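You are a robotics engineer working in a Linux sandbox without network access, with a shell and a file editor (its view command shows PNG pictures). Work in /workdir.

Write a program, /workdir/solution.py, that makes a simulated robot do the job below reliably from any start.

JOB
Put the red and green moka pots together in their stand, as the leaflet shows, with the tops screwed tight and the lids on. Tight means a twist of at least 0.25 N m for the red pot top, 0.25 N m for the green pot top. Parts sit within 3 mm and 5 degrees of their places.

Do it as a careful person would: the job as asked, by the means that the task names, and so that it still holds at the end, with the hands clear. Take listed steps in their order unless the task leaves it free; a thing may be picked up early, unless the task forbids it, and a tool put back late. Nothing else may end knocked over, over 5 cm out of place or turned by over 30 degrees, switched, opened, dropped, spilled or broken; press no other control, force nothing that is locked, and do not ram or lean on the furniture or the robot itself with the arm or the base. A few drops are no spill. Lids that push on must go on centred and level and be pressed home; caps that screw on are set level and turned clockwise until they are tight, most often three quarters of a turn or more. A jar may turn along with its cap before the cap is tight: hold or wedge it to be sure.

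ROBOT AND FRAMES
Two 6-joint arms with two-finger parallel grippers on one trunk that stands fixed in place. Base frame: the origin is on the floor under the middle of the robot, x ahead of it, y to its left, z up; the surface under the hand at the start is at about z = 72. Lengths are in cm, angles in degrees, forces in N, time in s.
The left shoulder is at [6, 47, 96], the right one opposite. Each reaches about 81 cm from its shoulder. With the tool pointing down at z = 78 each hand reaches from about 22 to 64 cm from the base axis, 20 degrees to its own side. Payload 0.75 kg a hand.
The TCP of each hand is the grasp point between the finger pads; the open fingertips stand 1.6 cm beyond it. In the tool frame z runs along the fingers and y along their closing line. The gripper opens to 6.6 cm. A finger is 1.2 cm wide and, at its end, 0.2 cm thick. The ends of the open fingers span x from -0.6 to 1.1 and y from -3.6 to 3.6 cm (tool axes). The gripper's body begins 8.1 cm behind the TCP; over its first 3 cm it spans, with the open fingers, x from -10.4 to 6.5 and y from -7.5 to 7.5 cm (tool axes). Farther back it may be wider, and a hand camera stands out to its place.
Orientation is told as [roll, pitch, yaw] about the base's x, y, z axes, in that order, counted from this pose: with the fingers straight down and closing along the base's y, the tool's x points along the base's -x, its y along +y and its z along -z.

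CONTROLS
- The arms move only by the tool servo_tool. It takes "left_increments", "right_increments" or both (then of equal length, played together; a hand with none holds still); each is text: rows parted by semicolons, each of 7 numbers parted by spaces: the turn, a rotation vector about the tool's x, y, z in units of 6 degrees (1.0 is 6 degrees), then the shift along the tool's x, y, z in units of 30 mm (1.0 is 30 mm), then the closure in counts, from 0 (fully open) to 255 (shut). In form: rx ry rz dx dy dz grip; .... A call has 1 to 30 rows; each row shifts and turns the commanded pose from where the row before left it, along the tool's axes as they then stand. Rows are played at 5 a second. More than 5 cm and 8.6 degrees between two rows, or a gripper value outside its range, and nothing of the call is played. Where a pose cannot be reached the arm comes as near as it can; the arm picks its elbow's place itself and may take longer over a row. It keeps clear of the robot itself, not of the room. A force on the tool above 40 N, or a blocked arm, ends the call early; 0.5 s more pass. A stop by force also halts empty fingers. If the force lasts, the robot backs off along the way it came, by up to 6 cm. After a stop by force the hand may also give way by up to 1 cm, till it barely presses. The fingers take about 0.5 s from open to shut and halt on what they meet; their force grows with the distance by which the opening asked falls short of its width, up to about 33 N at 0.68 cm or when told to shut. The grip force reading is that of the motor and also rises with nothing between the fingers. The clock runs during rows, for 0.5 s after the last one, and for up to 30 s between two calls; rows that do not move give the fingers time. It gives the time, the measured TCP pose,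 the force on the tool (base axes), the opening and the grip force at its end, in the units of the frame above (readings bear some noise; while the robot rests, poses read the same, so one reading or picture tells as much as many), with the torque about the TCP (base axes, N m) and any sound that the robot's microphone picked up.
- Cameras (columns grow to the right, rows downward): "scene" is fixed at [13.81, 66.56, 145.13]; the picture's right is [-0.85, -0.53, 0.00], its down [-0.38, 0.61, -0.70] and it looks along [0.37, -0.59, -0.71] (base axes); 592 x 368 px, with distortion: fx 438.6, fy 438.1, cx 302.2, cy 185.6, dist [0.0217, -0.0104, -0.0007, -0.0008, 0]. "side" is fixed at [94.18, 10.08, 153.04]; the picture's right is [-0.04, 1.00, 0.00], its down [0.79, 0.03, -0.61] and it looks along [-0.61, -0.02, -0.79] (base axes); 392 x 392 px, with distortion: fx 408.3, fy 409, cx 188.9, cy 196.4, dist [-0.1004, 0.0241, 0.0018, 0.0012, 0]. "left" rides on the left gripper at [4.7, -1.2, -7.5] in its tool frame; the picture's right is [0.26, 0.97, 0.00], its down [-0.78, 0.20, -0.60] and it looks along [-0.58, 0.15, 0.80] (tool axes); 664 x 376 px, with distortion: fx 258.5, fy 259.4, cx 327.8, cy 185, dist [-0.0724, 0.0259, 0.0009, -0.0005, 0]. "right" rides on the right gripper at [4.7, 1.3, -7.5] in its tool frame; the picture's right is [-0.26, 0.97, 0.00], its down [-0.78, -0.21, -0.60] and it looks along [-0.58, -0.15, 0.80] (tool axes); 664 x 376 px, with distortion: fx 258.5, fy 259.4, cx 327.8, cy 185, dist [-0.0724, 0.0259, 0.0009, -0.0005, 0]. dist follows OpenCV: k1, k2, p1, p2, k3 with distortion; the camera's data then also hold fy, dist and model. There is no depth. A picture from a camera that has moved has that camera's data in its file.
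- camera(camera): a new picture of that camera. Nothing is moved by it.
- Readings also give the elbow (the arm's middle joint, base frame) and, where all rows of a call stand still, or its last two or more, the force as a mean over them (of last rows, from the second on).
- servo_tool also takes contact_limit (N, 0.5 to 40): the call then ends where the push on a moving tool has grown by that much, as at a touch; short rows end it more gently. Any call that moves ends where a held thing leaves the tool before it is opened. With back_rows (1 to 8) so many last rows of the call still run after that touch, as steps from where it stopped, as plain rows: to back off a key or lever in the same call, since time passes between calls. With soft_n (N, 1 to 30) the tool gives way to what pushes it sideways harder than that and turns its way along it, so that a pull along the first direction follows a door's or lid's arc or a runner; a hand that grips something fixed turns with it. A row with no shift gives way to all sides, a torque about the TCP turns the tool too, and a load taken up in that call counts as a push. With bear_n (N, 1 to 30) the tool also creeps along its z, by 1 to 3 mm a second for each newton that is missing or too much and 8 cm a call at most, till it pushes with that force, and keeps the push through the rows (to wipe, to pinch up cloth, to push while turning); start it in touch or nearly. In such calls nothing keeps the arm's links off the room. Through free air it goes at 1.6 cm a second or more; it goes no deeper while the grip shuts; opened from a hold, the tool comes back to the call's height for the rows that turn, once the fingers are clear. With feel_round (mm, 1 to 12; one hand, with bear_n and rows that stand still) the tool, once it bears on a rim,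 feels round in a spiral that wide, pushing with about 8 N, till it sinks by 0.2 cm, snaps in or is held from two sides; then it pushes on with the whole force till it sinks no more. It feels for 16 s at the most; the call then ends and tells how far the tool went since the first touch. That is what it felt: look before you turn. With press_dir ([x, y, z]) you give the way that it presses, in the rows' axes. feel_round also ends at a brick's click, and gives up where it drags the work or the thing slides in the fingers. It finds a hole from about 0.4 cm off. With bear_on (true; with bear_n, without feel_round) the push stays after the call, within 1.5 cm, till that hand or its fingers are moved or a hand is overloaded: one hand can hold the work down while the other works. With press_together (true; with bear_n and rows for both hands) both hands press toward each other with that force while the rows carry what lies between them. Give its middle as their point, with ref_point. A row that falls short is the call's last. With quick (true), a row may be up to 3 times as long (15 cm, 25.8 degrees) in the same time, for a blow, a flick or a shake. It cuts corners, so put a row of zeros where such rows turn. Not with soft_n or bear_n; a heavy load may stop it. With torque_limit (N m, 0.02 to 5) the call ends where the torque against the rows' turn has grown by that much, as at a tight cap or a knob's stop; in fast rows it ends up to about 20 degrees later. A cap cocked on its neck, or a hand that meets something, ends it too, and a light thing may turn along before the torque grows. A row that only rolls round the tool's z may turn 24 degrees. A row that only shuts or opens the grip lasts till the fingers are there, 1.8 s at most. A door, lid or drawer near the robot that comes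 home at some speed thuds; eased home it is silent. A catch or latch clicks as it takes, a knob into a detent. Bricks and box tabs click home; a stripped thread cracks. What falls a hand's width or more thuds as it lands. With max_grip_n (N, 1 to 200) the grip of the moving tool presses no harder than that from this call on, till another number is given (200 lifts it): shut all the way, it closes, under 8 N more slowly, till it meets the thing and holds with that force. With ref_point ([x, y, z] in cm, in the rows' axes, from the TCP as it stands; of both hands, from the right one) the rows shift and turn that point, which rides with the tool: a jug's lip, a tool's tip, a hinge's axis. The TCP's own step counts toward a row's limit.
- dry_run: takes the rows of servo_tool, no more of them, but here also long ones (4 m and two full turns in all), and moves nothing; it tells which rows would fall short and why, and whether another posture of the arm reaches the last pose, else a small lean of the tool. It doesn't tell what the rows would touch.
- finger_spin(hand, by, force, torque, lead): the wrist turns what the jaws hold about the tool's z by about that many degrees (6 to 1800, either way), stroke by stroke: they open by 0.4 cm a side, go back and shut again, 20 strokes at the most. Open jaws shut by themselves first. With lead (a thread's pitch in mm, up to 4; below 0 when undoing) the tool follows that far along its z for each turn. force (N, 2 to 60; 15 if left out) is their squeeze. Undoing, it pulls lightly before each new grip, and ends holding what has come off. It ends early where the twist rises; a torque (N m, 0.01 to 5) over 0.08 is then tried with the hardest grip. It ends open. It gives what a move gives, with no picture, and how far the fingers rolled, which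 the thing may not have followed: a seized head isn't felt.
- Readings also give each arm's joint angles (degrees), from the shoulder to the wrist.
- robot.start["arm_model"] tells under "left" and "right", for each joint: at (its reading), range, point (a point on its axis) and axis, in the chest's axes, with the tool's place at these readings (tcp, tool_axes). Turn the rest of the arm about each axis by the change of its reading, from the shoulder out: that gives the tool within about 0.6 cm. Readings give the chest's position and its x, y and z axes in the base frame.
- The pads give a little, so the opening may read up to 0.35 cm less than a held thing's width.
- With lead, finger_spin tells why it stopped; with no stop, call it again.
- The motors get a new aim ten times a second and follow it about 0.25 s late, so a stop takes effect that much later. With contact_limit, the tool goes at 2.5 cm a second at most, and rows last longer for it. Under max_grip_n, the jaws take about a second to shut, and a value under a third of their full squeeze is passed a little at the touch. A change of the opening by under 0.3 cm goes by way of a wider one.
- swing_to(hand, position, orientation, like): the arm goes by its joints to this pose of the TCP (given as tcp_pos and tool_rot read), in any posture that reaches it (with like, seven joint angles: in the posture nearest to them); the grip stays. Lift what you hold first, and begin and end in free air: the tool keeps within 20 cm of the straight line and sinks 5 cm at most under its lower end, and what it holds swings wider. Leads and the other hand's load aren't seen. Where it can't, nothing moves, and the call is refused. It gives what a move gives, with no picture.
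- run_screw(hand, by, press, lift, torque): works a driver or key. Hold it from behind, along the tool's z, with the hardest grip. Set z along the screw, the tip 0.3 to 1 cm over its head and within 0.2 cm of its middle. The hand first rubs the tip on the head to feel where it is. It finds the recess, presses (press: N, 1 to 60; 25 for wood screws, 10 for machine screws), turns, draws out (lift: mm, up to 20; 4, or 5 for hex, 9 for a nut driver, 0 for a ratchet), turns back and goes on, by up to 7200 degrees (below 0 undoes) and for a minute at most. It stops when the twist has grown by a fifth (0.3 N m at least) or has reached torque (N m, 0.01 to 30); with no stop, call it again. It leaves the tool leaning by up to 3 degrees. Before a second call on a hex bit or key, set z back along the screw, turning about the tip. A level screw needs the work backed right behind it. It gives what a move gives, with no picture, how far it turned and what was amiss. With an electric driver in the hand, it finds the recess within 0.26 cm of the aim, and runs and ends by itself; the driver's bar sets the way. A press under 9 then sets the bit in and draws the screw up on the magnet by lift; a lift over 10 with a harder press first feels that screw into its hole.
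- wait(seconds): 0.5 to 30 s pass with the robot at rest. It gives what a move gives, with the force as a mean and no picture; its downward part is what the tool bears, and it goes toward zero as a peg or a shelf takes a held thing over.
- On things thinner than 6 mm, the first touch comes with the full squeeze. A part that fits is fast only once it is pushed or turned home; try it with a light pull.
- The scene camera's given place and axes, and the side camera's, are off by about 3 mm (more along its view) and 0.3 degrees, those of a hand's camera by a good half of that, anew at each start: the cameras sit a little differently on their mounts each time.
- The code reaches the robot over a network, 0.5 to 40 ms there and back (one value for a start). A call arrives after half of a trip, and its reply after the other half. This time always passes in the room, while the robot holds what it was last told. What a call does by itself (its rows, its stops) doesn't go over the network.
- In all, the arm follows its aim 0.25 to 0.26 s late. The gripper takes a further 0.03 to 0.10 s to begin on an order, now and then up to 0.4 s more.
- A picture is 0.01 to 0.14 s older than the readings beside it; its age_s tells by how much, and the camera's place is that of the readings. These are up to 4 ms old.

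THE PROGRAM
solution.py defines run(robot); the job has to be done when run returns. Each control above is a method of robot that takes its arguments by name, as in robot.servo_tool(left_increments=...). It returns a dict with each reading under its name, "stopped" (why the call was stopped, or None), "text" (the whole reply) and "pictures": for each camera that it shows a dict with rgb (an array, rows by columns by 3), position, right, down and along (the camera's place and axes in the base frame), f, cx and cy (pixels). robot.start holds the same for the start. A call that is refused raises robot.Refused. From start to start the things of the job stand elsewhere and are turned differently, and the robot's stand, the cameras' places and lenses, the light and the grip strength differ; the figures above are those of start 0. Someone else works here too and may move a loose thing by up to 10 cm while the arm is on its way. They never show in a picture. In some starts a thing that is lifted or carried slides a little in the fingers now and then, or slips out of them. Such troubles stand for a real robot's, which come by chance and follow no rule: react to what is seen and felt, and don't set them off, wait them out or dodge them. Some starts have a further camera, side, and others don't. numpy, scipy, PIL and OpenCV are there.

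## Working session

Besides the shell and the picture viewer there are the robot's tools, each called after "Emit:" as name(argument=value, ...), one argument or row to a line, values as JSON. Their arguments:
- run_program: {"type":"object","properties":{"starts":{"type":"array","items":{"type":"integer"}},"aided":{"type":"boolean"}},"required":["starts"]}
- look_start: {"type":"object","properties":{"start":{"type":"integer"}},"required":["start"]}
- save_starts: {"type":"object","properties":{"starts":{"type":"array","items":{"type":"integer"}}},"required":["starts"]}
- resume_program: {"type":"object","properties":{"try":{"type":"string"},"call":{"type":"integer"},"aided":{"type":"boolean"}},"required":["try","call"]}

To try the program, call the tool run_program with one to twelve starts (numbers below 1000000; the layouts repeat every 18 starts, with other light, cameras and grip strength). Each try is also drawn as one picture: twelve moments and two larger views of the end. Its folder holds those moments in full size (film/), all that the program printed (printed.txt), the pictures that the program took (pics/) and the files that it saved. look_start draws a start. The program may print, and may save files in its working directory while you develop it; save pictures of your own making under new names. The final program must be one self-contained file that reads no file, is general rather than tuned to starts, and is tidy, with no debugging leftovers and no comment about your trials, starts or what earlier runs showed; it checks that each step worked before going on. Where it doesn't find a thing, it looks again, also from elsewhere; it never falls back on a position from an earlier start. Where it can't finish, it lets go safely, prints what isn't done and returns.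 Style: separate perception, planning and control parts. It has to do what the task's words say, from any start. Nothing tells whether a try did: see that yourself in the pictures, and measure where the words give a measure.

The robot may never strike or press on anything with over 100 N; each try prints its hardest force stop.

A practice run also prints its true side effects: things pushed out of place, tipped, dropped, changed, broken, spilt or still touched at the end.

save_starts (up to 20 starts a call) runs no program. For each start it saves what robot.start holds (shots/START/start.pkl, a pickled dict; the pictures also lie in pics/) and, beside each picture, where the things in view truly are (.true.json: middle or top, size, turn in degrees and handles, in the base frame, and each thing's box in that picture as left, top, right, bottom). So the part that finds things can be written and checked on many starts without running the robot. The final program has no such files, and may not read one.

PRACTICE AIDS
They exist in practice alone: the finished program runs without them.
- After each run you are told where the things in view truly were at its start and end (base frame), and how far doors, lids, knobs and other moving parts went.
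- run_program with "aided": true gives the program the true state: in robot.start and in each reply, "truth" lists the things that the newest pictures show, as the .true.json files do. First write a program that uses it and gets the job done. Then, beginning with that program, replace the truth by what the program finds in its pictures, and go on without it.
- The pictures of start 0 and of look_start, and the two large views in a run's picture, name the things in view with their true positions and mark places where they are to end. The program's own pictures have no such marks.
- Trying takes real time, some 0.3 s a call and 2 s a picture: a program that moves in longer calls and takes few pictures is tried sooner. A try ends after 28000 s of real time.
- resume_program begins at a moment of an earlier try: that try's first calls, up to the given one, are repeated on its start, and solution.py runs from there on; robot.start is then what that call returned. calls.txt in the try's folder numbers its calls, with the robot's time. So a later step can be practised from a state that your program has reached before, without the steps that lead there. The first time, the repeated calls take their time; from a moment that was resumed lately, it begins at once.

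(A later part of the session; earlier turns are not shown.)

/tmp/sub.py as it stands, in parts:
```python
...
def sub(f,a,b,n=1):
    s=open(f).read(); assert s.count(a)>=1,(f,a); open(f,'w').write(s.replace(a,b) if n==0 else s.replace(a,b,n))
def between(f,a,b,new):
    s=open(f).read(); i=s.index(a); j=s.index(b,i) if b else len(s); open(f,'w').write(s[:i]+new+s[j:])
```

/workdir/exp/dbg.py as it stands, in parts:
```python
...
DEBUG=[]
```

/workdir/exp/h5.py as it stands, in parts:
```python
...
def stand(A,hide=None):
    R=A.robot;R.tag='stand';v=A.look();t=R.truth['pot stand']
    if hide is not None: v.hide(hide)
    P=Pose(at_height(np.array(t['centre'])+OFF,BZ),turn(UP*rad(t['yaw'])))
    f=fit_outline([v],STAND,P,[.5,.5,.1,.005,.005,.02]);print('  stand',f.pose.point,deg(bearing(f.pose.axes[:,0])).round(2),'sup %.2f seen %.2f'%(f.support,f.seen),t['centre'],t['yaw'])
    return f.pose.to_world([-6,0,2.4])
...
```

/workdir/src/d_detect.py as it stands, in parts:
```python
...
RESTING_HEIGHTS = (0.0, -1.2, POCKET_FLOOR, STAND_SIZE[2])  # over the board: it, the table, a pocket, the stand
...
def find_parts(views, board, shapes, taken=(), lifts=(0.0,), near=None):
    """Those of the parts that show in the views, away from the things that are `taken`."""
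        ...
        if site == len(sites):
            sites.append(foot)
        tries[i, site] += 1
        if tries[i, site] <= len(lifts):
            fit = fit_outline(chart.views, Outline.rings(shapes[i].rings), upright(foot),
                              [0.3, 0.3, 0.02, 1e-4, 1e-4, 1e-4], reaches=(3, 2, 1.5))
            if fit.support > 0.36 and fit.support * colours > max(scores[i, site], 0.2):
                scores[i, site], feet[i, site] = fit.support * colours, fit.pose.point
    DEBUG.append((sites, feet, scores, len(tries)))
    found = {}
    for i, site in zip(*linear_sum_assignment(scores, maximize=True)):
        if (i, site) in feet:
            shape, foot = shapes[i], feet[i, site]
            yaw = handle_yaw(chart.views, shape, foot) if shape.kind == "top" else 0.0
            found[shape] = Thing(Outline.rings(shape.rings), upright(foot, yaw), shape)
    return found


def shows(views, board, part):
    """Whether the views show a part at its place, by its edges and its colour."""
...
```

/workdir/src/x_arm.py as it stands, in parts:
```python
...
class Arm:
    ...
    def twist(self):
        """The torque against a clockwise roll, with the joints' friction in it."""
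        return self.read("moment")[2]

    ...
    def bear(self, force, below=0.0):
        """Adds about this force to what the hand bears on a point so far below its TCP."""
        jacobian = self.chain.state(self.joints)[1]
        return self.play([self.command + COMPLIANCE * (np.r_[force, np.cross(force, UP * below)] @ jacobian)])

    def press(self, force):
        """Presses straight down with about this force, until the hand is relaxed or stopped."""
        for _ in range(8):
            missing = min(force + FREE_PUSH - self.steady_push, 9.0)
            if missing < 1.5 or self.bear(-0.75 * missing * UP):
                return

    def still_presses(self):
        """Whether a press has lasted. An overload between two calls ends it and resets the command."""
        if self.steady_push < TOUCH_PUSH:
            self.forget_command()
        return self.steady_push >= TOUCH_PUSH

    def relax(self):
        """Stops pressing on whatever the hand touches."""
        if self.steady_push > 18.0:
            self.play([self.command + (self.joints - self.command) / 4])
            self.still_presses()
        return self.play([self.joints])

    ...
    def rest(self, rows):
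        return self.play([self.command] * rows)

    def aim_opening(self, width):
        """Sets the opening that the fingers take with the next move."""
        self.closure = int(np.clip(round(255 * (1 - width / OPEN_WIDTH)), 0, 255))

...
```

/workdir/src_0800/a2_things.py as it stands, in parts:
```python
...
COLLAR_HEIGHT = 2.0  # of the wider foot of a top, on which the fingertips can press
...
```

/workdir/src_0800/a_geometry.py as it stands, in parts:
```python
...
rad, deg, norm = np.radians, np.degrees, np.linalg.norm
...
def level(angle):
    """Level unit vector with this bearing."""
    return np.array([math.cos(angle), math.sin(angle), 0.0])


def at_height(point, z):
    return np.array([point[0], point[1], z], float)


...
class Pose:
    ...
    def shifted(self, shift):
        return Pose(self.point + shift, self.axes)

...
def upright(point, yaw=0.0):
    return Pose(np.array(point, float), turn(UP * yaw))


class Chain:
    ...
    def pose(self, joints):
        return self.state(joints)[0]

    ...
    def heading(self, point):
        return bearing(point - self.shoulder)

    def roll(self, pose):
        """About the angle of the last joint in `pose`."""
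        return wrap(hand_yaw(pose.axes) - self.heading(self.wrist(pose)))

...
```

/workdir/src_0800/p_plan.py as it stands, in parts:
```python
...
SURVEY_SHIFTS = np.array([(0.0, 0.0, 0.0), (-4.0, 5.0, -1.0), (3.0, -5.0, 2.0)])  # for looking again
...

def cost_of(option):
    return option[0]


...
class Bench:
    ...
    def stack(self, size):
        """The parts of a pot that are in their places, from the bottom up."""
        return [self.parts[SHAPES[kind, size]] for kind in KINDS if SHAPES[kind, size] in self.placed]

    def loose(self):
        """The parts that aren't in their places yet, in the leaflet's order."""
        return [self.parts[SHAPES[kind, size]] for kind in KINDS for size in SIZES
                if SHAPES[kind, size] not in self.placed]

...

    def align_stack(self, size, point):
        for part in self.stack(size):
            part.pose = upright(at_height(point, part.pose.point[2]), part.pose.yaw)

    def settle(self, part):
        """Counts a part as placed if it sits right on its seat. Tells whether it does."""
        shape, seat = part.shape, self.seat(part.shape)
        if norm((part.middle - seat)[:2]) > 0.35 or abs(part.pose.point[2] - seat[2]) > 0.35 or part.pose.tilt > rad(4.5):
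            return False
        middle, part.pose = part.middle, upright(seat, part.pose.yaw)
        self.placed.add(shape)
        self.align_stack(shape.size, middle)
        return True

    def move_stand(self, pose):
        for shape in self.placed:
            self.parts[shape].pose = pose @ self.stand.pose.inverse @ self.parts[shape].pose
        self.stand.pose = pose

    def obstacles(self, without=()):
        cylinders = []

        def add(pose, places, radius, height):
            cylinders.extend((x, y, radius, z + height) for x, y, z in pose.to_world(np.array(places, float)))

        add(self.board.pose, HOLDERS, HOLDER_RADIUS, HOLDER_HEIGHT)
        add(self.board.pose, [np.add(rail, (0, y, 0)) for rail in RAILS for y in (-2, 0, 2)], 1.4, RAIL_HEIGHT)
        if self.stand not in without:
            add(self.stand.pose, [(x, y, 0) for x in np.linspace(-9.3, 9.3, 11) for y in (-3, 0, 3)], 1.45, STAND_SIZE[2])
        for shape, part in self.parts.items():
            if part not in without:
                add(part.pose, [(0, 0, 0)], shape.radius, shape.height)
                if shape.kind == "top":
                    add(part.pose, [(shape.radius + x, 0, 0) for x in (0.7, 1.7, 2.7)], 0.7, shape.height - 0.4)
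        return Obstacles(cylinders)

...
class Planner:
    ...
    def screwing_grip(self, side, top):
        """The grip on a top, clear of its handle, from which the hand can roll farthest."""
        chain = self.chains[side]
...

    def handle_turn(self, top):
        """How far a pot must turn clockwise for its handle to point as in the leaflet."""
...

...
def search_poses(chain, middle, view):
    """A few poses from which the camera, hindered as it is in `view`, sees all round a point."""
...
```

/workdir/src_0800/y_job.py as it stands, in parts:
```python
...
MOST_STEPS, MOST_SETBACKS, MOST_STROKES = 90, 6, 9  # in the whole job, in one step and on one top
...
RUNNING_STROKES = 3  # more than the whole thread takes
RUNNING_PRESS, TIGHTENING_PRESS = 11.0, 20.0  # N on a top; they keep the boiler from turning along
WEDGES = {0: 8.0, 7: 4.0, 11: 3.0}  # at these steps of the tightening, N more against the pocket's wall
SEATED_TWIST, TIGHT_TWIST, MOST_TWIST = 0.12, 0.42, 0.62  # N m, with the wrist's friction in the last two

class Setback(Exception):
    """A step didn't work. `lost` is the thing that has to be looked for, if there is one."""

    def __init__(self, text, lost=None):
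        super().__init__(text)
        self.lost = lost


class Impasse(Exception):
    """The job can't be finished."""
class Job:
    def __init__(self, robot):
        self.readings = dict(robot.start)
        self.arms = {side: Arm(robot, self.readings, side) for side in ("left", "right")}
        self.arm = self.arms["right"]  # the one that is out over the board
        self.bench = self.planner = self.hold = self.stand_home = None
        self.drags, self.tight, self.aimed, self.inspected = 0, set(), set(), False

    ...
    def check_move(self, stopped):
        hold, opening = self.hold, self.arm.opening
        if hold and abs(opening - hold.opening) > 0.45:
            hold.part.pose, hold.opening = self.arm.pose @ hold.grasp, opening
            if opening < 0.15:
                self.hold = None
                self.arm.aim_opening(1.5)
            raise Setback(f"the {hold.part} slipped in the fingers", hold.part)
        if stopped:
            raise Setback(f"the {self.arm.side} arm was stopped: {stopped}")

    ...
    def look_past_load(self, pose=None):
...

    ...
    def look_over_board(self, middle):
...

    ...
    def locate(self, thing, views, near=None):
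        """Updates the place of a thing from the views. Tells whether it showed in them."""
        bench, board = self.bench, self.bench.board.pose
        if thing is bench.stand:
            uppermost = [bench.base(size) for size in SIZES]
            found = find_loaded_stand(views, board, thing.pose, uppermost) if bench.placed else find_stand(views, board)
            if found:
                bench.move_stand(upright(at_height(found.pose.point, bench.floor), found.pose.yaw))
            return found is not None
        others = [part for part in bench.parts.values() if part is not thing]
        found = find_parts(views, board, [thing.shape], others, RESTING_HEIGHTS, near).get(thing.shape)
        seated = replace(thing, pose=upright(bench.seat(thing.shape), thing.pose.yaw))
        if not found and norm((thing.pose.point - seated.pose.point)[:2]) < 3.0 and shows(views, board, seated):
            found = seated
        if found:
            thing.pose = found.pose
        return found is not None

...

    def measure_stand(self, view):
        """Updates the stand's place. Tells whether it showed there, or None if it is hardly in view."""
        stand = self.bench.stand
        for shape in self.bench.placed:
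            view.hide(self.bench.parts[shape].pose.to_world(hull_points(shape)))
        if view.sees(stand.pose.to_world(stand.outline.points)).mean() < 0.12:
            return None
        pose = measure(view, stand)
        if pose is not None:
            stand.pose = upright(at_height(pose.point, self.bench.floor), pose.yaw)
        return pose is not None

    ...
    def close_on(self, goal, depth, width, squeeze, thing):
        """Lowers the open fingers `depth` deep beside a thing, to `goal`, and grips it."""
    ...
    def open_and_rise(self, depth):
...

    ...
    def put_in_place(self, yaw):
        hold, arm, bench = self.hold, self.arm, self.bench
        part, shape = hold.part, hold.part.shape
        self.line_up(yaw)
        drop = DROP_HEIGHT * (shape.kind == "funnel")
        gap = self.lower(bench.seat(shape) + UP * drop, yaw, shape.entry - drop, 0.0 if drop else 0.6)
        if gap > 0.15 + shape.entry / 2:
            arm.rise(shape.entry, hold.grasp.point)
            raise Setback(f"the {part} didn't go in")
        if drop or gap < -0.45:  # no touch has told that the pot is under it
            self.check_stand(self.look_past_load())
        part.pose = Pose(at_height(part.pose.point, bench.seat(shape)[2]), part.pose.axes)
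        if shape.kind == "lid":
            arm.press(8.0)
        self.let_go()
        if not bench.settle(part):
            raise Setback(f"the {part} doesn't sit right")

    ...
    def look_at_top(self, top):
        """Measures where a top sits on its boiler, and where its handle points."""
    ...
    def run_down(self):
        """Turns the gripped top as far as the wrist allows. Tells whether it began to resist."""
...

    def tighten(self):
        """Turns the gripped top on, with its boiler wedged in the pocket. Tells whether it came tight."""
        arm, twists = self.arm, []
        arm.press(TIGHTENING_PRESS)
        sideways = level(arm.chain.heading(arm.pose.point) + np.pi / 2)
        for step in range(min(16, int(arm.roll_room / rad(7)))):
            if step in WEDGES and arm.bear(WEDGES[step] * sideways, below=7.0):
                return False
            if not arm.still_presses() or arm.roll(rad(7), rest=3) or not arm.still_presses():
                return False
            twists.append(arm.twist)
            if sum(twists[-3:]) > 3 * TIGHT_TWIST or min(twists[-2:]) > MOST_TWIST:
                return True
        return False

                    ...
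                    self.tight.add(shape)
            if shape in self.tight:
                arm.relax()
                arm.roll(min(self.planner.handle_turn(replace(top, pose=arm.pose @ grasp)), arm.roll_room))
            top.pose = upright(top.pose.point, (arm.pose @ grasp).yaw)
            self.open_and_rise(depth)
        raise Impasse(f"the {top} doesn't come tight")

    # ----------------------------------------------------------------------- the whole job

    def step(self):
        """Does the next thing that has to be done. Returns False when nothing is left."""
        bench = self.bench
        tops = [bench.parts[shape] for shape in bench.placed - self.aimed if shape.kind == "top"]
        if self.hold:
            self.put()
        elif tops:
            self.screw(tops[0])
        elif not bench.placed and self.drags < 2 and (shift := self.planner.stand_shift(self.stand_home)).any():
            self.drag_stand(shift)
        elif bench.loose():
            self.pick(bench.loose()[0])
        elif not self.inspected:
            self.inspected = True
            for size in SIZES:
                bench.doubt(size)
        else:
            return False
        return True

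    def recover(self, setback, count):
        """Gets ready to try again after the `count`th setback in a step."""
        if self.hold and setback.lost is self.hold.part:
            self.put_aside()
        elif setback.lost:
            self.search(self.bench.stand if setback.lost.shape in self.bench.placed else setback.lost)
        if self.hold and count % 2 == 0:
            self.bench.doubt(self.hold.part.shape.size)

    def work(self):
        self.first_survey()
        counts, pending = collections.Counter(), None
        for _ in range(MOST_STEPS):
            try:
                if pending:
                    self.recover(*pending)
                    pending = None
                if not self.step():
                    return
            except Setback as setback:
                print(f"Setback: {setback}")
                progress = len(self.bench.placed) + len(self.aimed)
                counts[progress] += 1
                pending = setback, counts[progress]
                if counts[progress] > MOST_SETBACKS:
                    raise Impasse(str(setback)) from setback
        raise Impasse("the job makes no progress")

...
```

```bash
cd /workdir && cat exp/j1.py exp/dbg.py exp/go.py
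```

```text
# dev wrapper: records pictures, fits, truth and job states
import time,traceback,copy,os,sys
NAMES={('boiler','large'):'large boiler',('boiler','small'):'small boiler',('funnel','large'):'large filled funnel',('funnel','small'):'small filled funnel',('gasket','large'):'large gasket',('gasket','small'):'small gasket',('plate','large'):'large filter plate',('plate','small'):'small filter plate',('top','large'):'red pot top',('top','small'):'green pot top',('lid','large'):'red pot lid',('lid','small'):'green pot lid'}
G={'fits':[]};LOG=open('log.txt','w')
def log(*a): print(*a,file=LOG,flush=True)
def tfoot(thing):
    T=G['R'].truth;n=NAMES[thing.shape.kind,thing.shape.size] if thing.shape else 'pot stand'
    if n not in T: return None,None
    t=T[n];c=at_height(t['centre'],t['foot_top_z'][0])
    return (c+1.6*level(rad(t['yaw'])) if thing.shape and thing.shape.kind=='top' else c),t
_fit=fit_outline
def fit_outline(*a,**k):
    G.setdefault('all',[]).append(_fit(*a,**k));return G['all'][-1]
_measure=measure
def measure(view,thing,*a,**k):
    prior=thing.pose;G['all']=[];r=_measure(view,thing,*a,**k);f=next((x for x in G['all'] if x.pose is r),None) or max(G['all'],key=lambda x:x.support);c,t=tfoot(thing);who=sys._getframe(1).f_code.co_name;who2=sys._getframe(2).f_code.co_name
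    i=len(G['R'].log)-1
    G['fits'].append(dict(kw=k,pic=i,who=who,who2=who2,key=thing.shape and (thing.shape.kind,thing.shape.size),prior=(prior.point,prior.axes),fit=(f.pose.point,f.pose.axes),support=f.support,seen=f.seen,free=np.packbits(view.free>.5),cal=G['job'].arms[view.side].calibration.values.copy()))
    log('  [%d #%d] %s/%s %s'%(i,G['R'].n,who2,who,thing),f.pose.point,'d',f.pose.point-prior.point,'tilt',deg(f.pose.axes[:2,2]).round(1),'sup %.2f seen %.2f'%(f.support,f.seen),'' if r else 'NONE','' if c is None else '| true %s off %s t%s y%s'%(c.round(1),f.pose.point-c,t['tilt'],t['yaw']))
    return r
def state(job):
    b=job.bench;P=lambda p:(p.point,p.axes);h=job.hold
    return dict(arms={s:(a.calibration.values,a.command,a.command_known,a.closure) for s,a in job.arms.items()},side=job.arm.side,board=P(b.board.pose),stand=P(b.stand.pose),parts={(s.kind,s.size):P(p.pose) for s,p in b.parts.items()},placed=[(s.kind,s.size) for s in b.placed],tight=[(s.kind,s.size) for s in job.tight],aimed=[(s.kind,s.size) for s in job.aimed],home=job.stand_home,drags=job.drags,hold=h and ((h.part.shape.kind,h.part.shape.size),dict(vars(h.move)),P(h.grasp)),model=job.readings['arm_model'])
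def restore(job,S):
    for s,a in job.arms.items(): a.calibration.values,a.command,a.command_known,a.closure=S['arms'][s]
    job.arm=job.arms[S['side']]
    job.bench=b=Bench(Thing(BOARD_OUTLINE,Pose(*S['board'])),Thing(STAND_OUTLINE,Pose(*S['stand'])),{SHAPES[k]:Thing(Outline.rings(SHAPES[k].rings),Pose(*p),SHAPES[k]) for k,p in S['parts'].items()})
    b.placed={SHAPES[k] for k in S['placed']};job.tight={SHAPES[k] for k in S['tight']};job.aimed={SHAPES[k] for k in S.get('aimed',[])};job.stand_home=S['home'];job.drags=S['drags']
    job.planner=Planner({s:a.chain for s,a in job.arms.items()},b)
    if S['hold']:
        k,m,g=S['hold'];job.hold=Hold(b.parts[SHAPES[k]],Move(**m),Pose(*g),job.arm.opening,job.arm.look());job.measure_hold(job.hold.view)
def wrapm(cls,name,before=None,after=None):
    f=getattr(cls,name)
    def g(s,*a,**k):
        n=G['R'].n
        if before: before(s,*a,**k)
        r=f(s,*a,**k)
        if after: after(s,n,r,*a,**k)
        return r
    g.__code__=g.__code__.replace(co_name=name);setattr(cls,name,g)
def brief(A):
    L=A.readings;d=A.side;P=A.pose
    return 'p %s F %s M %s w %s %s'%(P.point,L[d+'_contact_force'],L[d+'_moment'],L[d+'_grip_width'],L[d+'_finger_force'])
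def b_step(job):
    n=G['R'].n+G['n0'];G['states'][n]=copy.deepcopy(state(job));log('== step at call',n,'t %.0f real %.0f'%(job.readings['time_s'],time.time()-G['t0']))
    if G.get('stop') and G['stop'](job): raise Impasse('dev stop')
wrapm(Job,'step',b_step)
wrapm(Job,'recover',lambda j,s,c:log('!! SETBACK',c,s,'| lost',s.lost))
wrapm(Planner,'move',after=lambda p,n,m,part:log('pick',part,m and '%s lean %.0f yaw %.0f->%.0f cost %.1f spot %s'%(m.side,deg(m.lean),deg(m.pick_yaw),deg(m.place_yaw),m.cost,m.spot)))
wrapm(Job,'drag_stand',lambda j,s:log('drag',s))
wrapm(Arm,'settle',after=lambda A,n,r,goal,tip=(0,0,0),**k:log('  settle',r,G['R'].n-n,A.error(goal,tip)[:3],deg(A.error(goal,tip)[3:])))
wrapm(Arm,'sink',after=lambda A,n,r,goal,tip=(0,0,0),**k:log('  sink left %.2f'%r,G['R'].n-n,A.error(goal,tip)[:2],brief(A)))
def b_rise(A,*a,**k): G['p']=A.pose.point
wrapm(Arm,'rise',b_rise,lambda A,n,r,*a,**k:log('  rise',G['R'].n-n,A.pose.point-G['p'],r or ''))
wrapm(Arm,'set_opening',after=lambda A,n,r,*a,**k:log('  grip',a,brief(A),r or ''))
def b_roll(A,*a,**k): G['room']=A.roll_room
wrapm(Arm,'roll',b_roll,lambda A,n,r,ang,*a,**k:log('  roll %.0f did %.0f'%(deg(ang),deg(G['room']-A.roll_room)),k,'#',G['R'].n,brief(A),'tilt %.1f'%deg(A.pose.tilt),(r or '')[:90]))
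wrapm(Arm,'press',after=lambda A,n,r,f:log('  press',f,G['R'].n-n,brief(A),'tilt %.1f'%deg(A.pose.tilt)))
wrapm(Job,'measure_hold',after=lambda j,n,r,v:log('    grasp',j.hold.grasp.point,deg(j.hold.grasp.axes[:2,2]).round(1)))
_run=run
def dev_run(robot,resume=None,stop=None):
    R=G['R']=Rec(robot);G.update(states={},t0=time.time(),n0=0,stop=stop)
    init=Job.__init__
    if resume:
        S=pickle.load(open('/workdir/runs/%s/states.pkl'%resume[0],'rb'))[resume[1]];G['n0']=resume[1];R.start=dict(R.start,arm_model=S['model'])
        Job.first_survey=lambda job:restore(job,S)
    def init2(job,r): init(job,r);G['job']=job
    Job.__init__=init2
    try: _run(R)
    except Exception: traceback.print_exc(file=sys.stdout)
    finally:
        print('calls',R.n,'pics',len(R.log),'t',R.last['time_s'],'real %.0f'%(time.time()-G['t0']))
        pickle.dump(G['states'],open('states.pkl','wb'));R.save(fits=G['fits'])
import pickle,time
np.set_printoptions(precision=2,suppress=True,linewidth=200)
class Rec:
    """records pictures and truth"""
    limit,most,t0=3000,1900,time.time()
    def __init__(s,robot):
        s.r=robot;s.start=robot.start;s.Refused=robot.Refused;s.last=dict(robot.start);s.log=[];s.truth={};s.tag='';s.n=0;s.note(robot.start);s.f=open('trace.txt','w')
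    def note(s,r):
        for t in (r.get('truth') or []): s.truth[t['name']]=t
    def __getattr__(s,name):
        def f(**k):
            if time.time()-s.t0>s.limit or s.n>s.most: raise SystemError('dev limit')
            r=getattr(s.r,name)(**k);s.last.update(r);s.note(r);s.n+=1
            if name!='camera':
                d='left' if ('left_increments' in k or k.get('hand')=='left') else 'right'
                s.f.write(f"{s.n} {name} {d} rows {k.get(d+'_increments','').count(';')+1} { {a:b for a,b in k.items() if not a.endswith('increments')} } p {r.get(d+'_tcp_pos')} rot {r.get(d+'_tool_rot')} F {r.get(d+'_contact_force')} M {r.get(d+'_moment')} w {r.get(d+'_grip_width')} {r.get(d+'_finger_force')} {[l for l in r['text'].split(chr(10)) if not l.startswith(('left','right','chest','time','stops so'))]}\n");s.f.flush()
            if name=='camera': s.log.append(dict(tag=s.tag,n=s.n,cam=k['camera'],pic=r['pictures'][k['camera']],truth=dict(s.truth),read={k:v for k,v in s.last.items() if k not in('pictures','text','truth')}))
            return r
        return f
    def save(s,**k): pickle.dump(dict(log=s.log,model=s.start.get('arm_model'),**k),open('log.pkl','wb'))
def tr(R,*ns):
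    for n in ns:
        t=R.truth[n];print('   truth',n,t['centre'],'yaw',t['yaw'],'tilt',t['tilt'],t['foot_top_z'])
def show(A,tag):
    L=A.readings;d=A.side;P=A.pose
    print(tag,'#',A.robot.n,'p',P.point,'rpy',Rotation.from_matrix(P.axes@TOOL_DOWN).as_euler('xyz',degrees=True).round(1),'F',L[d+'_contact_force'],'M',L[d+'_moment'],'w',L[d+'_grip_width'],L[d+'_finger_force'],[l[:150] for l in L['text'].split('\n') if not l.startswith(('left','right','chest','time','stops so'))] or '')
CALX={'left':np.array([0.27,0.48,-0.33,-1.76,1.48,1.54,0.14,0.03,0.11,0.11,-0.28,-0.03]),'right':np.array([0.67,0.26,0,-1.15,-0.38,0.73,-0.08,0.08,-0.02,0.01,-0.11,-0.01])}
def arms0(robot):
    R=Rec(robot);rd=dict(robot.start)
    if 'arm_model' not in rd: rd['arm_model']=pickle.load(open('/workdir/shots/0/start.pkl','rb'))['arm_model']
    out=[]
    for s in('left','right'):
        A=Arm(R,rd,s);x=CALX[s].copy();x[:6]=rad(x[:6]);x[9:]=rad(x[9:]);A.calibration.values=x;out.append(A)
    return R,*out
DEBUG=[]
def run(robot): dev_run(robot)
```

```bash
cd /workdir && cat exp/sub.py && cat > /tmp/ed1.py <<'EOF'
import sys; sys.path.insert(0,'exp')
from sub import *
D,P,Y='src/d_detect.py','src/p_plan.py','src/y_job.py'
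sub(D,"    DEBUG.append((sites, feet, scores, len(tries)))\n","")
# bench
sub(P,'''

def cost_of(option):''','''
# How far from its seat, sideways and in height, a part may seem to be and still count as seated.
SEATING_PLAY = {"boiler": (0.8, 0.35), "funnel": (0.8, 0.45), "gasket": (0.35, 0.35),
                "plate": (0.4, 0.6), "top": (0.8, 0.6), "lid": (0.6, 0.35)}
POCKET_PLAY = 0.35  # the same for a pot and the middle of its pocket


def cost_of(option):''')
between(P,"    def align_stack(self, size, point):","    def obstacles(self, without=()):",'''    def align_stack(self, size, point):
        """Moves a pot to where it was seen, and with it the stand if its pocket is elsewhere."""
        miss = at_height(point - self.pocket(size), 0.0)
        if norm(miss) > POCKET_PLAY:
            self.move_stand(self.stand.pose.shifted(miss))
        for part in self.stack(size):
            part.pose = upright(at_height(point, part.pose.point[2]), part.pose.yaw)

    def move_stand(self, pose):
        """Moves the stand, and with it the pots if their pockets are then elsewhere."""
        turned = pose.yaw - self.stand.pose.yaw
        self.stand.pose = upright(at_height(pose.point, self.floor), pose.yaw)
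        for shape in self.placed:
            part, pocket = self.parts[shape], self.pocket(shape.size)
            if norm((part.pose.point - pocket)[:2]) > POCKET_PLAY:
                part.pose = upright(at_height(pocket, part.pose.point[2]), part.pose.yaw + turned)

    def settle(self, part):
        """Counts a part as placed if it sits right on its seat. Tells whether it does."""
        shape, seat, middle = part.shape, self.seat(part.shape), part.middle
        misses = norm((middle - seat)[:2]), abs(part.pose.point[2] - seat[2])
        if np.greater(misses, SEATING_PLAY[shape.kind]).any() or part.pose.tilt > rad(4.5):
            return False
        part.pose = upright(seat, part.pose.yaw)
        self.placed.add(shape)
        self.align_stack(shape.size, middle)
        return True

''')
# job
between(Y,"WEDGES = {","\n\nclass Setback",'''WEDGE_ROLL = rad(45)  # only within this roll do the fingers hold against a push across the arm
WEDGES = {0: 10.0, 4: 3.0, 8: 3.0}  # at these steps of the tightening, N more against the pocket's wall
SEATED_TWIST, MOST_TWIST = 0.12, 0.62  # N m
TIGHT_TWISTS = (0.42, 0.385, 0.35)  # N m with the wrist's friction, asked for in turn; a weak grip can't give the first
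''')
sub(Y,"self.drags, self.tight, self.aimed, self.inspected","self.drags, self.tight, self.screwed, self.inspected")
sub(Y,'''        hold, opening = self.hold, self.arm.opening
        if hold and abs(opening - hold.opening) > 0.45:
            hold.part.pose, hold.opening = self.arm.pose @ hold.grasp, opening
            if opening < 0.15:
                self.hold = None
                self.arm.aim_opening(1.5)
''','''        hold, arm = self.hold, self.arm
        if hold and abs(arm.opening - hold.opening) > 0.45:
            hold.part.pose = arm.pose @ hold.grasp
            arm.rest(4)
            hold.opening = arm.opening
            if arm.opening < 0.15:
                self.hold = None
                arm.aim_opening(1.5)
''')
sub(Y,'''            raise Setback(f"the {self.arm.side} arm was stopped: {stopped}")''','''            raise Setback(f"the {arm.side} arm was stopped: {stopped}")''')
sub(Y,'''                bench.move_stand(upright(at_height(found.pose.point, bench.floor), found.pose.yaw))
''','''                bench.move_stand(found.pose)
''')
between(Y,"        others = [part for part in bench.parts.values() if part is not thing]","    def measure_stand(self, view):",'''        alike = [part for part in bench.loose() if part.shape.kind == thing.shape.kind
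                 and (part is thing or near is None or norm((part.pose.point - near)[:2]) < 12.0)]
        others = [part for part in bench.parts.values() if part not in alike]
        found = find_parts(views, board, [part.shape for part in alike], others, RESTING_HEIGHTS, near)
        seated = replace(thing, pose=upright(bench.seat(thing.shape), thing.pose.yaw))
        if thing.shape not in found and norm((thing.pose.point - seated.pose.point)[:2]) < 3.0:
            if shows(views, board, seated):
                found[thing.shape] = seated
        if thing.shape in found:
            for shape, part in found.items():
                bench.parts[shape].pose = part.pose
        return thing.shape in found

    def search(self, thing, nearby):
        """Looks for a thing that isn't where it was: `nearby` first, then all over the board."""
        if nearby:
            point = at_height(thing.pose.point, self.bench.floor)
            poses = search_poses(self.arm.chain, point, self.look_past_load())
            if self.locate(thing, [self.look_past_load(pose) for pose in poses], point):
                return
        for shift in SURVEY_SHIFTS[:2]:
            if self.locate(thing, self.look_over_board(self.bench.board.pose.point + shift)):
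                return
        raise Impasse(f"the {thing} can't be found")

''')
sub(Y,'''            stand.pose = upright(at_height(pose.point, self.bench.floor), pose.yaw)
''','''            self.bench.move_stand(pose)
''')
sub(Y,'''        if shape.kind == "lid":
            arm.press(8.0)''','''        if shape.kind in ("gasket", "plate", "lid"):
            arm.press(8.0)''')
between(Y,"    def tighten(self):","    # ----------------------------------------------------------------------- the whole job",'''    def tighten(self, twist):
        """Turns the gripped top on, with its boiler wedged in the pocket. Tells whether it bore that twist."""
        arm, twists = self.arm, []
        if arm.roll(arm.roll_angle - WEDGE_ROLL):
            return False
        arm.press(TIGHTENING_PRESS)
        start, across = arm.pose.point, level(arm.chain.heading(arm.pose.point) + np.pi / 2)
        across *= math.copysign(1.0, across @ (self.stand_home - self.bench.stand.pose.point))
        for step in range(round((arm.roll_angle + WEDGE_ROLL) / rad(7))):
            if step in WEDGES and arm.bear(WEDGES[step] * across, below=7.0):
                break
            if not arm.still_presses() or arm.roll(rad(7), rest=3) or not arm.still_presses():
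                break
            if norm((arm.pose.point - start)[:2]) > 0.8:
                break
            twists.append(arm.twist)
            if (step >= 6 and np.mean(twists[-3:]) > twist) or (step >= 1 and min(twists[-2:]) > MOST_TWIST):
                return True
        return False

    def screw(self, top):
        """Screws a top tight, stroke by stroke, and then turns the pot so that its handle points the right way."""
        shape, depth = top.shape, top.shape.height - COLLAR_HEIGHT
        twists = itertools.chain(TIGHT_TWISTS, itertools.repeat(TIGHT_TWISTS[-1]))
        for stroke in range(MOST_STROKES):
            self.look_at_top(top)
            if shape in self.tight and not self.planner.handle_turn(top):
                break
            arm = self.arm
            self.close_on(self.planner.screwing_grip(arm.side, top), depth - 0.4, shape.held_width - 0.25, 200, top)
            grasp = arm.pose.inverse @ top.pose
            if shape not in self.tight and (stroke >= RUNNING_STROKES or self.run_down()):
                if arm.roll_angle > WEDGE_ROLL / 2 and self.tighten(next(twists)):
                    self.tight.add(shape)
            if shape in self.tight:
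                arm.relax()
                arm.roll(min(self.planner.handle_turn(replace(top, pose=arm.pose @ grasp)), arm.roll_room))
            top.pose = upright(top.pose.point, (arm.pose @ grasp).yaw)
            self.open_and_rise(depth)
        self.screwed.add(shape)

''')
sub(Y,"bench.placed - self.aimed","bench.placed - self.screwed")
sub(Y,"len(self.aimed)","len(self.screwed)")
sub(Y,"self.search(self.bench.stand if setback.lost.shape in self.bench.placed else setback.lost)",
      "self.search(self.bench.stand if setback.lost.shape in self.bench.placed else setback.lost, count != 3)")
sub('exp/j1.py',"for s in job.aimed]","for s in job.screwed]")
sub('exp/j1.py',"job.aimed={","job.screwed={")
sub('exp/dbg.py',"limit,most,t0=3000,1900","limit,most,t0=3600,2100")
EOF
python3 /tmp/ed1.py && ./build.sh core exp/j1.py exp/go.py && grep -n "aimed\|DEBUG" src/*.py; cat src/a_geometry.py | sed -n 1,178p
```

```text
import os
os.chdir('/workdir')
def sub(f,a,b,n=1):
    s=open(f).read(); assert s.count(a)>=1,(f,a); open(f,'w').write(s.replace(a,b) if n==0 else s.replace(a,b,n))
def between(f,a,b,new):
    s=open(f).read(); i=s.index(a); j=s.index(b,i) if b else len(s); open(f,'w').write(s[:i]+new+s[j:])
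import collections
import itertools
import math
from dataclasses import dataclass, replace

import cv2
import numpy as np
from scipy import ndimage, sparse
from scipy.optimize import linear_sum_assignment
from scipy.sparse import csgraph
from scipy.spatial.transform import Rotation

# ======================================================================================
# Geometry and kinematics (cm and radians, unless a name or comment says degrees)
# ======================================================================================

UP = np.array([0.0, 0.0, 1.0])
TOOL_DOWN = np.diag([-1.0, 1.0, -1.0])
MOVING_JOINTS = [0, 1, 3, 4, 5, 6]
rad, deg, norm = np.radians, np.degrees, np.linalg.norm
ROLL_RANGE = rad(166)  # of the last joint, either way, with some to spare


def turn(vector):
    """Rotation matrix of a rotation vector."""
    return cv2.Rodrigues(np.asarray(vector, float))[0]


def turn_of(matrix):
    """Rotation vector of a rotation matrix."""
    return Rotation.from_matrix(matrix).as_rotvec()


def nearest_rotation(matrix):
    left, _, right = np.linalg.svd(matrix)
    return left @ right


def wrap(angle):
    return (angle + np.pi) % (2 * np.pi) - np.pi


def bearing(vector):
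    return math.atan2(vector[1], vector[0])


def level(angle):
    """Level unit vector with this bearing."""
    return np.array([math.cos(angle), math.sin(angle), 0.0])


def at_height(point, z):
    return np.array([point[0], point[1], z], float)


def hand_yaw(axes):
    """The bearing that the hand's camera faces."""
    return bearing(axes[:, 1]) - np.pi / 2


def hand_axes(yaw, lean=0.0):
    """Tool axes with the camera facing `yaw` and the fingers leaning that way by `lean`."""
    return turn(UP * yaw) @ turn([0.0, -lean, 0.0]) @ TOOL_DOWN


@dataclass
class Pose:
    point: np.ndarray
    axes: np.ndarray

    def to_world(self, local):
        return self.point + np.asarray(local) @ self.axes.T

    def to_local(self, world):
        return (np.asarray(world) - self.point) @ self.axes

    def shifted(self, shift):
        return Pose(self.point + shift, self.axes)

    def turned(self, vector, about):
        rotation = turn(vector)
        return Pose(about + rotation @ (self.point - about), rotation @ self.axes)

    def __matmul__(self, local):
        return Pose(self.to_world(local.point), self.axes @ local.axes)

    @property
    def inverse(self):
        return Pose(-self.point @ self.axes, self.axes.T)

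    @property
    def yaw(self):
        return bearing(self.axes[:, 0])

    @property
    def tilt(self):
        return math.acos(min(1.0, abs(self.axes[2, 2])))

    def error_to(self, other):
        return np.r_[other.point - self.point, turn_of(other.axes @ self.axes.T)]


def upright(point, yaw=0.0):
    return Pose(np.array(point, float), turn(UP * yaw))


class Chain:
    """The six joints of one arm."""

    def __init__(self, model, chest):
        self.home = rad(np.array(model["at"])[MOVING_JOINTS])
        self.limits = rad(np.array(model["range"])[MOVING_JOINTS])
        self.points = chest.to_world(np.array(model["point"])[MOVING_JOINTS])
        axes = np.array(model["axis"])[MOVING_JOINTS] @ chest.axes.T
        self.axes = axes / norm(axes, axis=1)[:, None]
        tool_axes = nearest_rotation(chest.axes @ np.array(model["tool_axes"]).T)
        self.tool = Pose(chest.to_world(model["tcp"]), tool_axes)
        self.shoulder, elbow, wrist = self.points[[1, 2, 4]]
        self.span = norm(elbow - self.shoulder) + norm(wrist - elbow)
        self.hand_length = norm(self.tool.point - wrist)

    def state(self, joints):
        """Tool pose, Jacobian and a point on each joint's axis."""
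        rotation, shift = np.eye(3), np.zeros(3)
        axes, points = np.zeros((6, 3)), np.zeros((6, 3))
        for i in range(6):
            axes[i], points[i] = rotation @ self.axes[i], rotation @ self.points[i] + shift
            rotation = rotation @ turn(self.axes[i] * (joints[i] - self.home[i]))
            shift = points[i] - rotation @ self.points[i]
        pose = Pose(rotation @ self.tool.point + shift, rotation @ self.tool.axes)
        return pose, np.vstack([np.cross(axes, pose.point - points).T, axes.T]), points

    def pose(self, joints):
        return self.state(joints)[0]

    def solve(self, pose, seed):
        """Joint angles near `seed` that bring the tool to `pose`, or as near as they can."""
        joints = np.array(seed, float)
        for _ in range(40):
            reached, jacobian, _ = self.state(joints)
            error = reached.error_to(pose)
            if np.abs(error).max() < 1e-5:
                break
            step = np.linalg.solve(jacobian.T @ jacobian + 1e-4 * np.eye(6), jacobian.T @ error)
            joints = np.clip(joints + step * min(1.0, 0.25 / np.abs(step).max()), *self.limits.T)
        return joints

    def wrist(self, pose):
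        return pose.point - self.hand_length * pose.axes[:, 2]

    def slack(self, pose):
        """How much farther the arm could stretch with the hand turned as in `pose`."""
        return self.span - norm(self.wrist(pose) - self.shoulder)

    def heading(self, point):
        return bearing(point - self.shoulder)

    def roll(self, pose):
        """About the angle of the last joint in `pose`."""
        return wrap(hand_yaw(pose.axes) - self.heading(self.wrist(pose)))

    def line(self, start, end, step):
        """Poses on the straight way, `step` cm apart, with the roll kept inside the wrist's range."""
        swing = self.roll(end) - self.roll(start)
        swing += wrap(self.heading(self.wrist(end)) - self.heading(self.wrist(start)))
        tilt, shift = turn_of(turn(-UP * swing) @ end.axes @ start.axes.T), end.point - start.point
        count = max(1, math.ceil(norm(shift) / step), math.ceil(math.hypot(swing, norm(tilt)) / rad(7.0)))
        return [self.drawn_in(Pose(start.point + shift * share,
                                   turn(UP * swing * share) @ turn(tilt * share) @ start.axes), 0.5)
                for share in np.arange(1, count + 1) / count]

    def drawn_in(self, pose, slack):
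        """The pose, shifted toward the shoulder if the arm would have less slack than that."""
        offset = self.wrist(pose) - self.shoulder
        excess = norm(offset[:2]) - math.sqrt(max((self.span - slack) ** 2 - offset[2] ** 2, 0.0))
        return pose.shifted(-level(bearing(offset)) * max(excess, 0.0))
```

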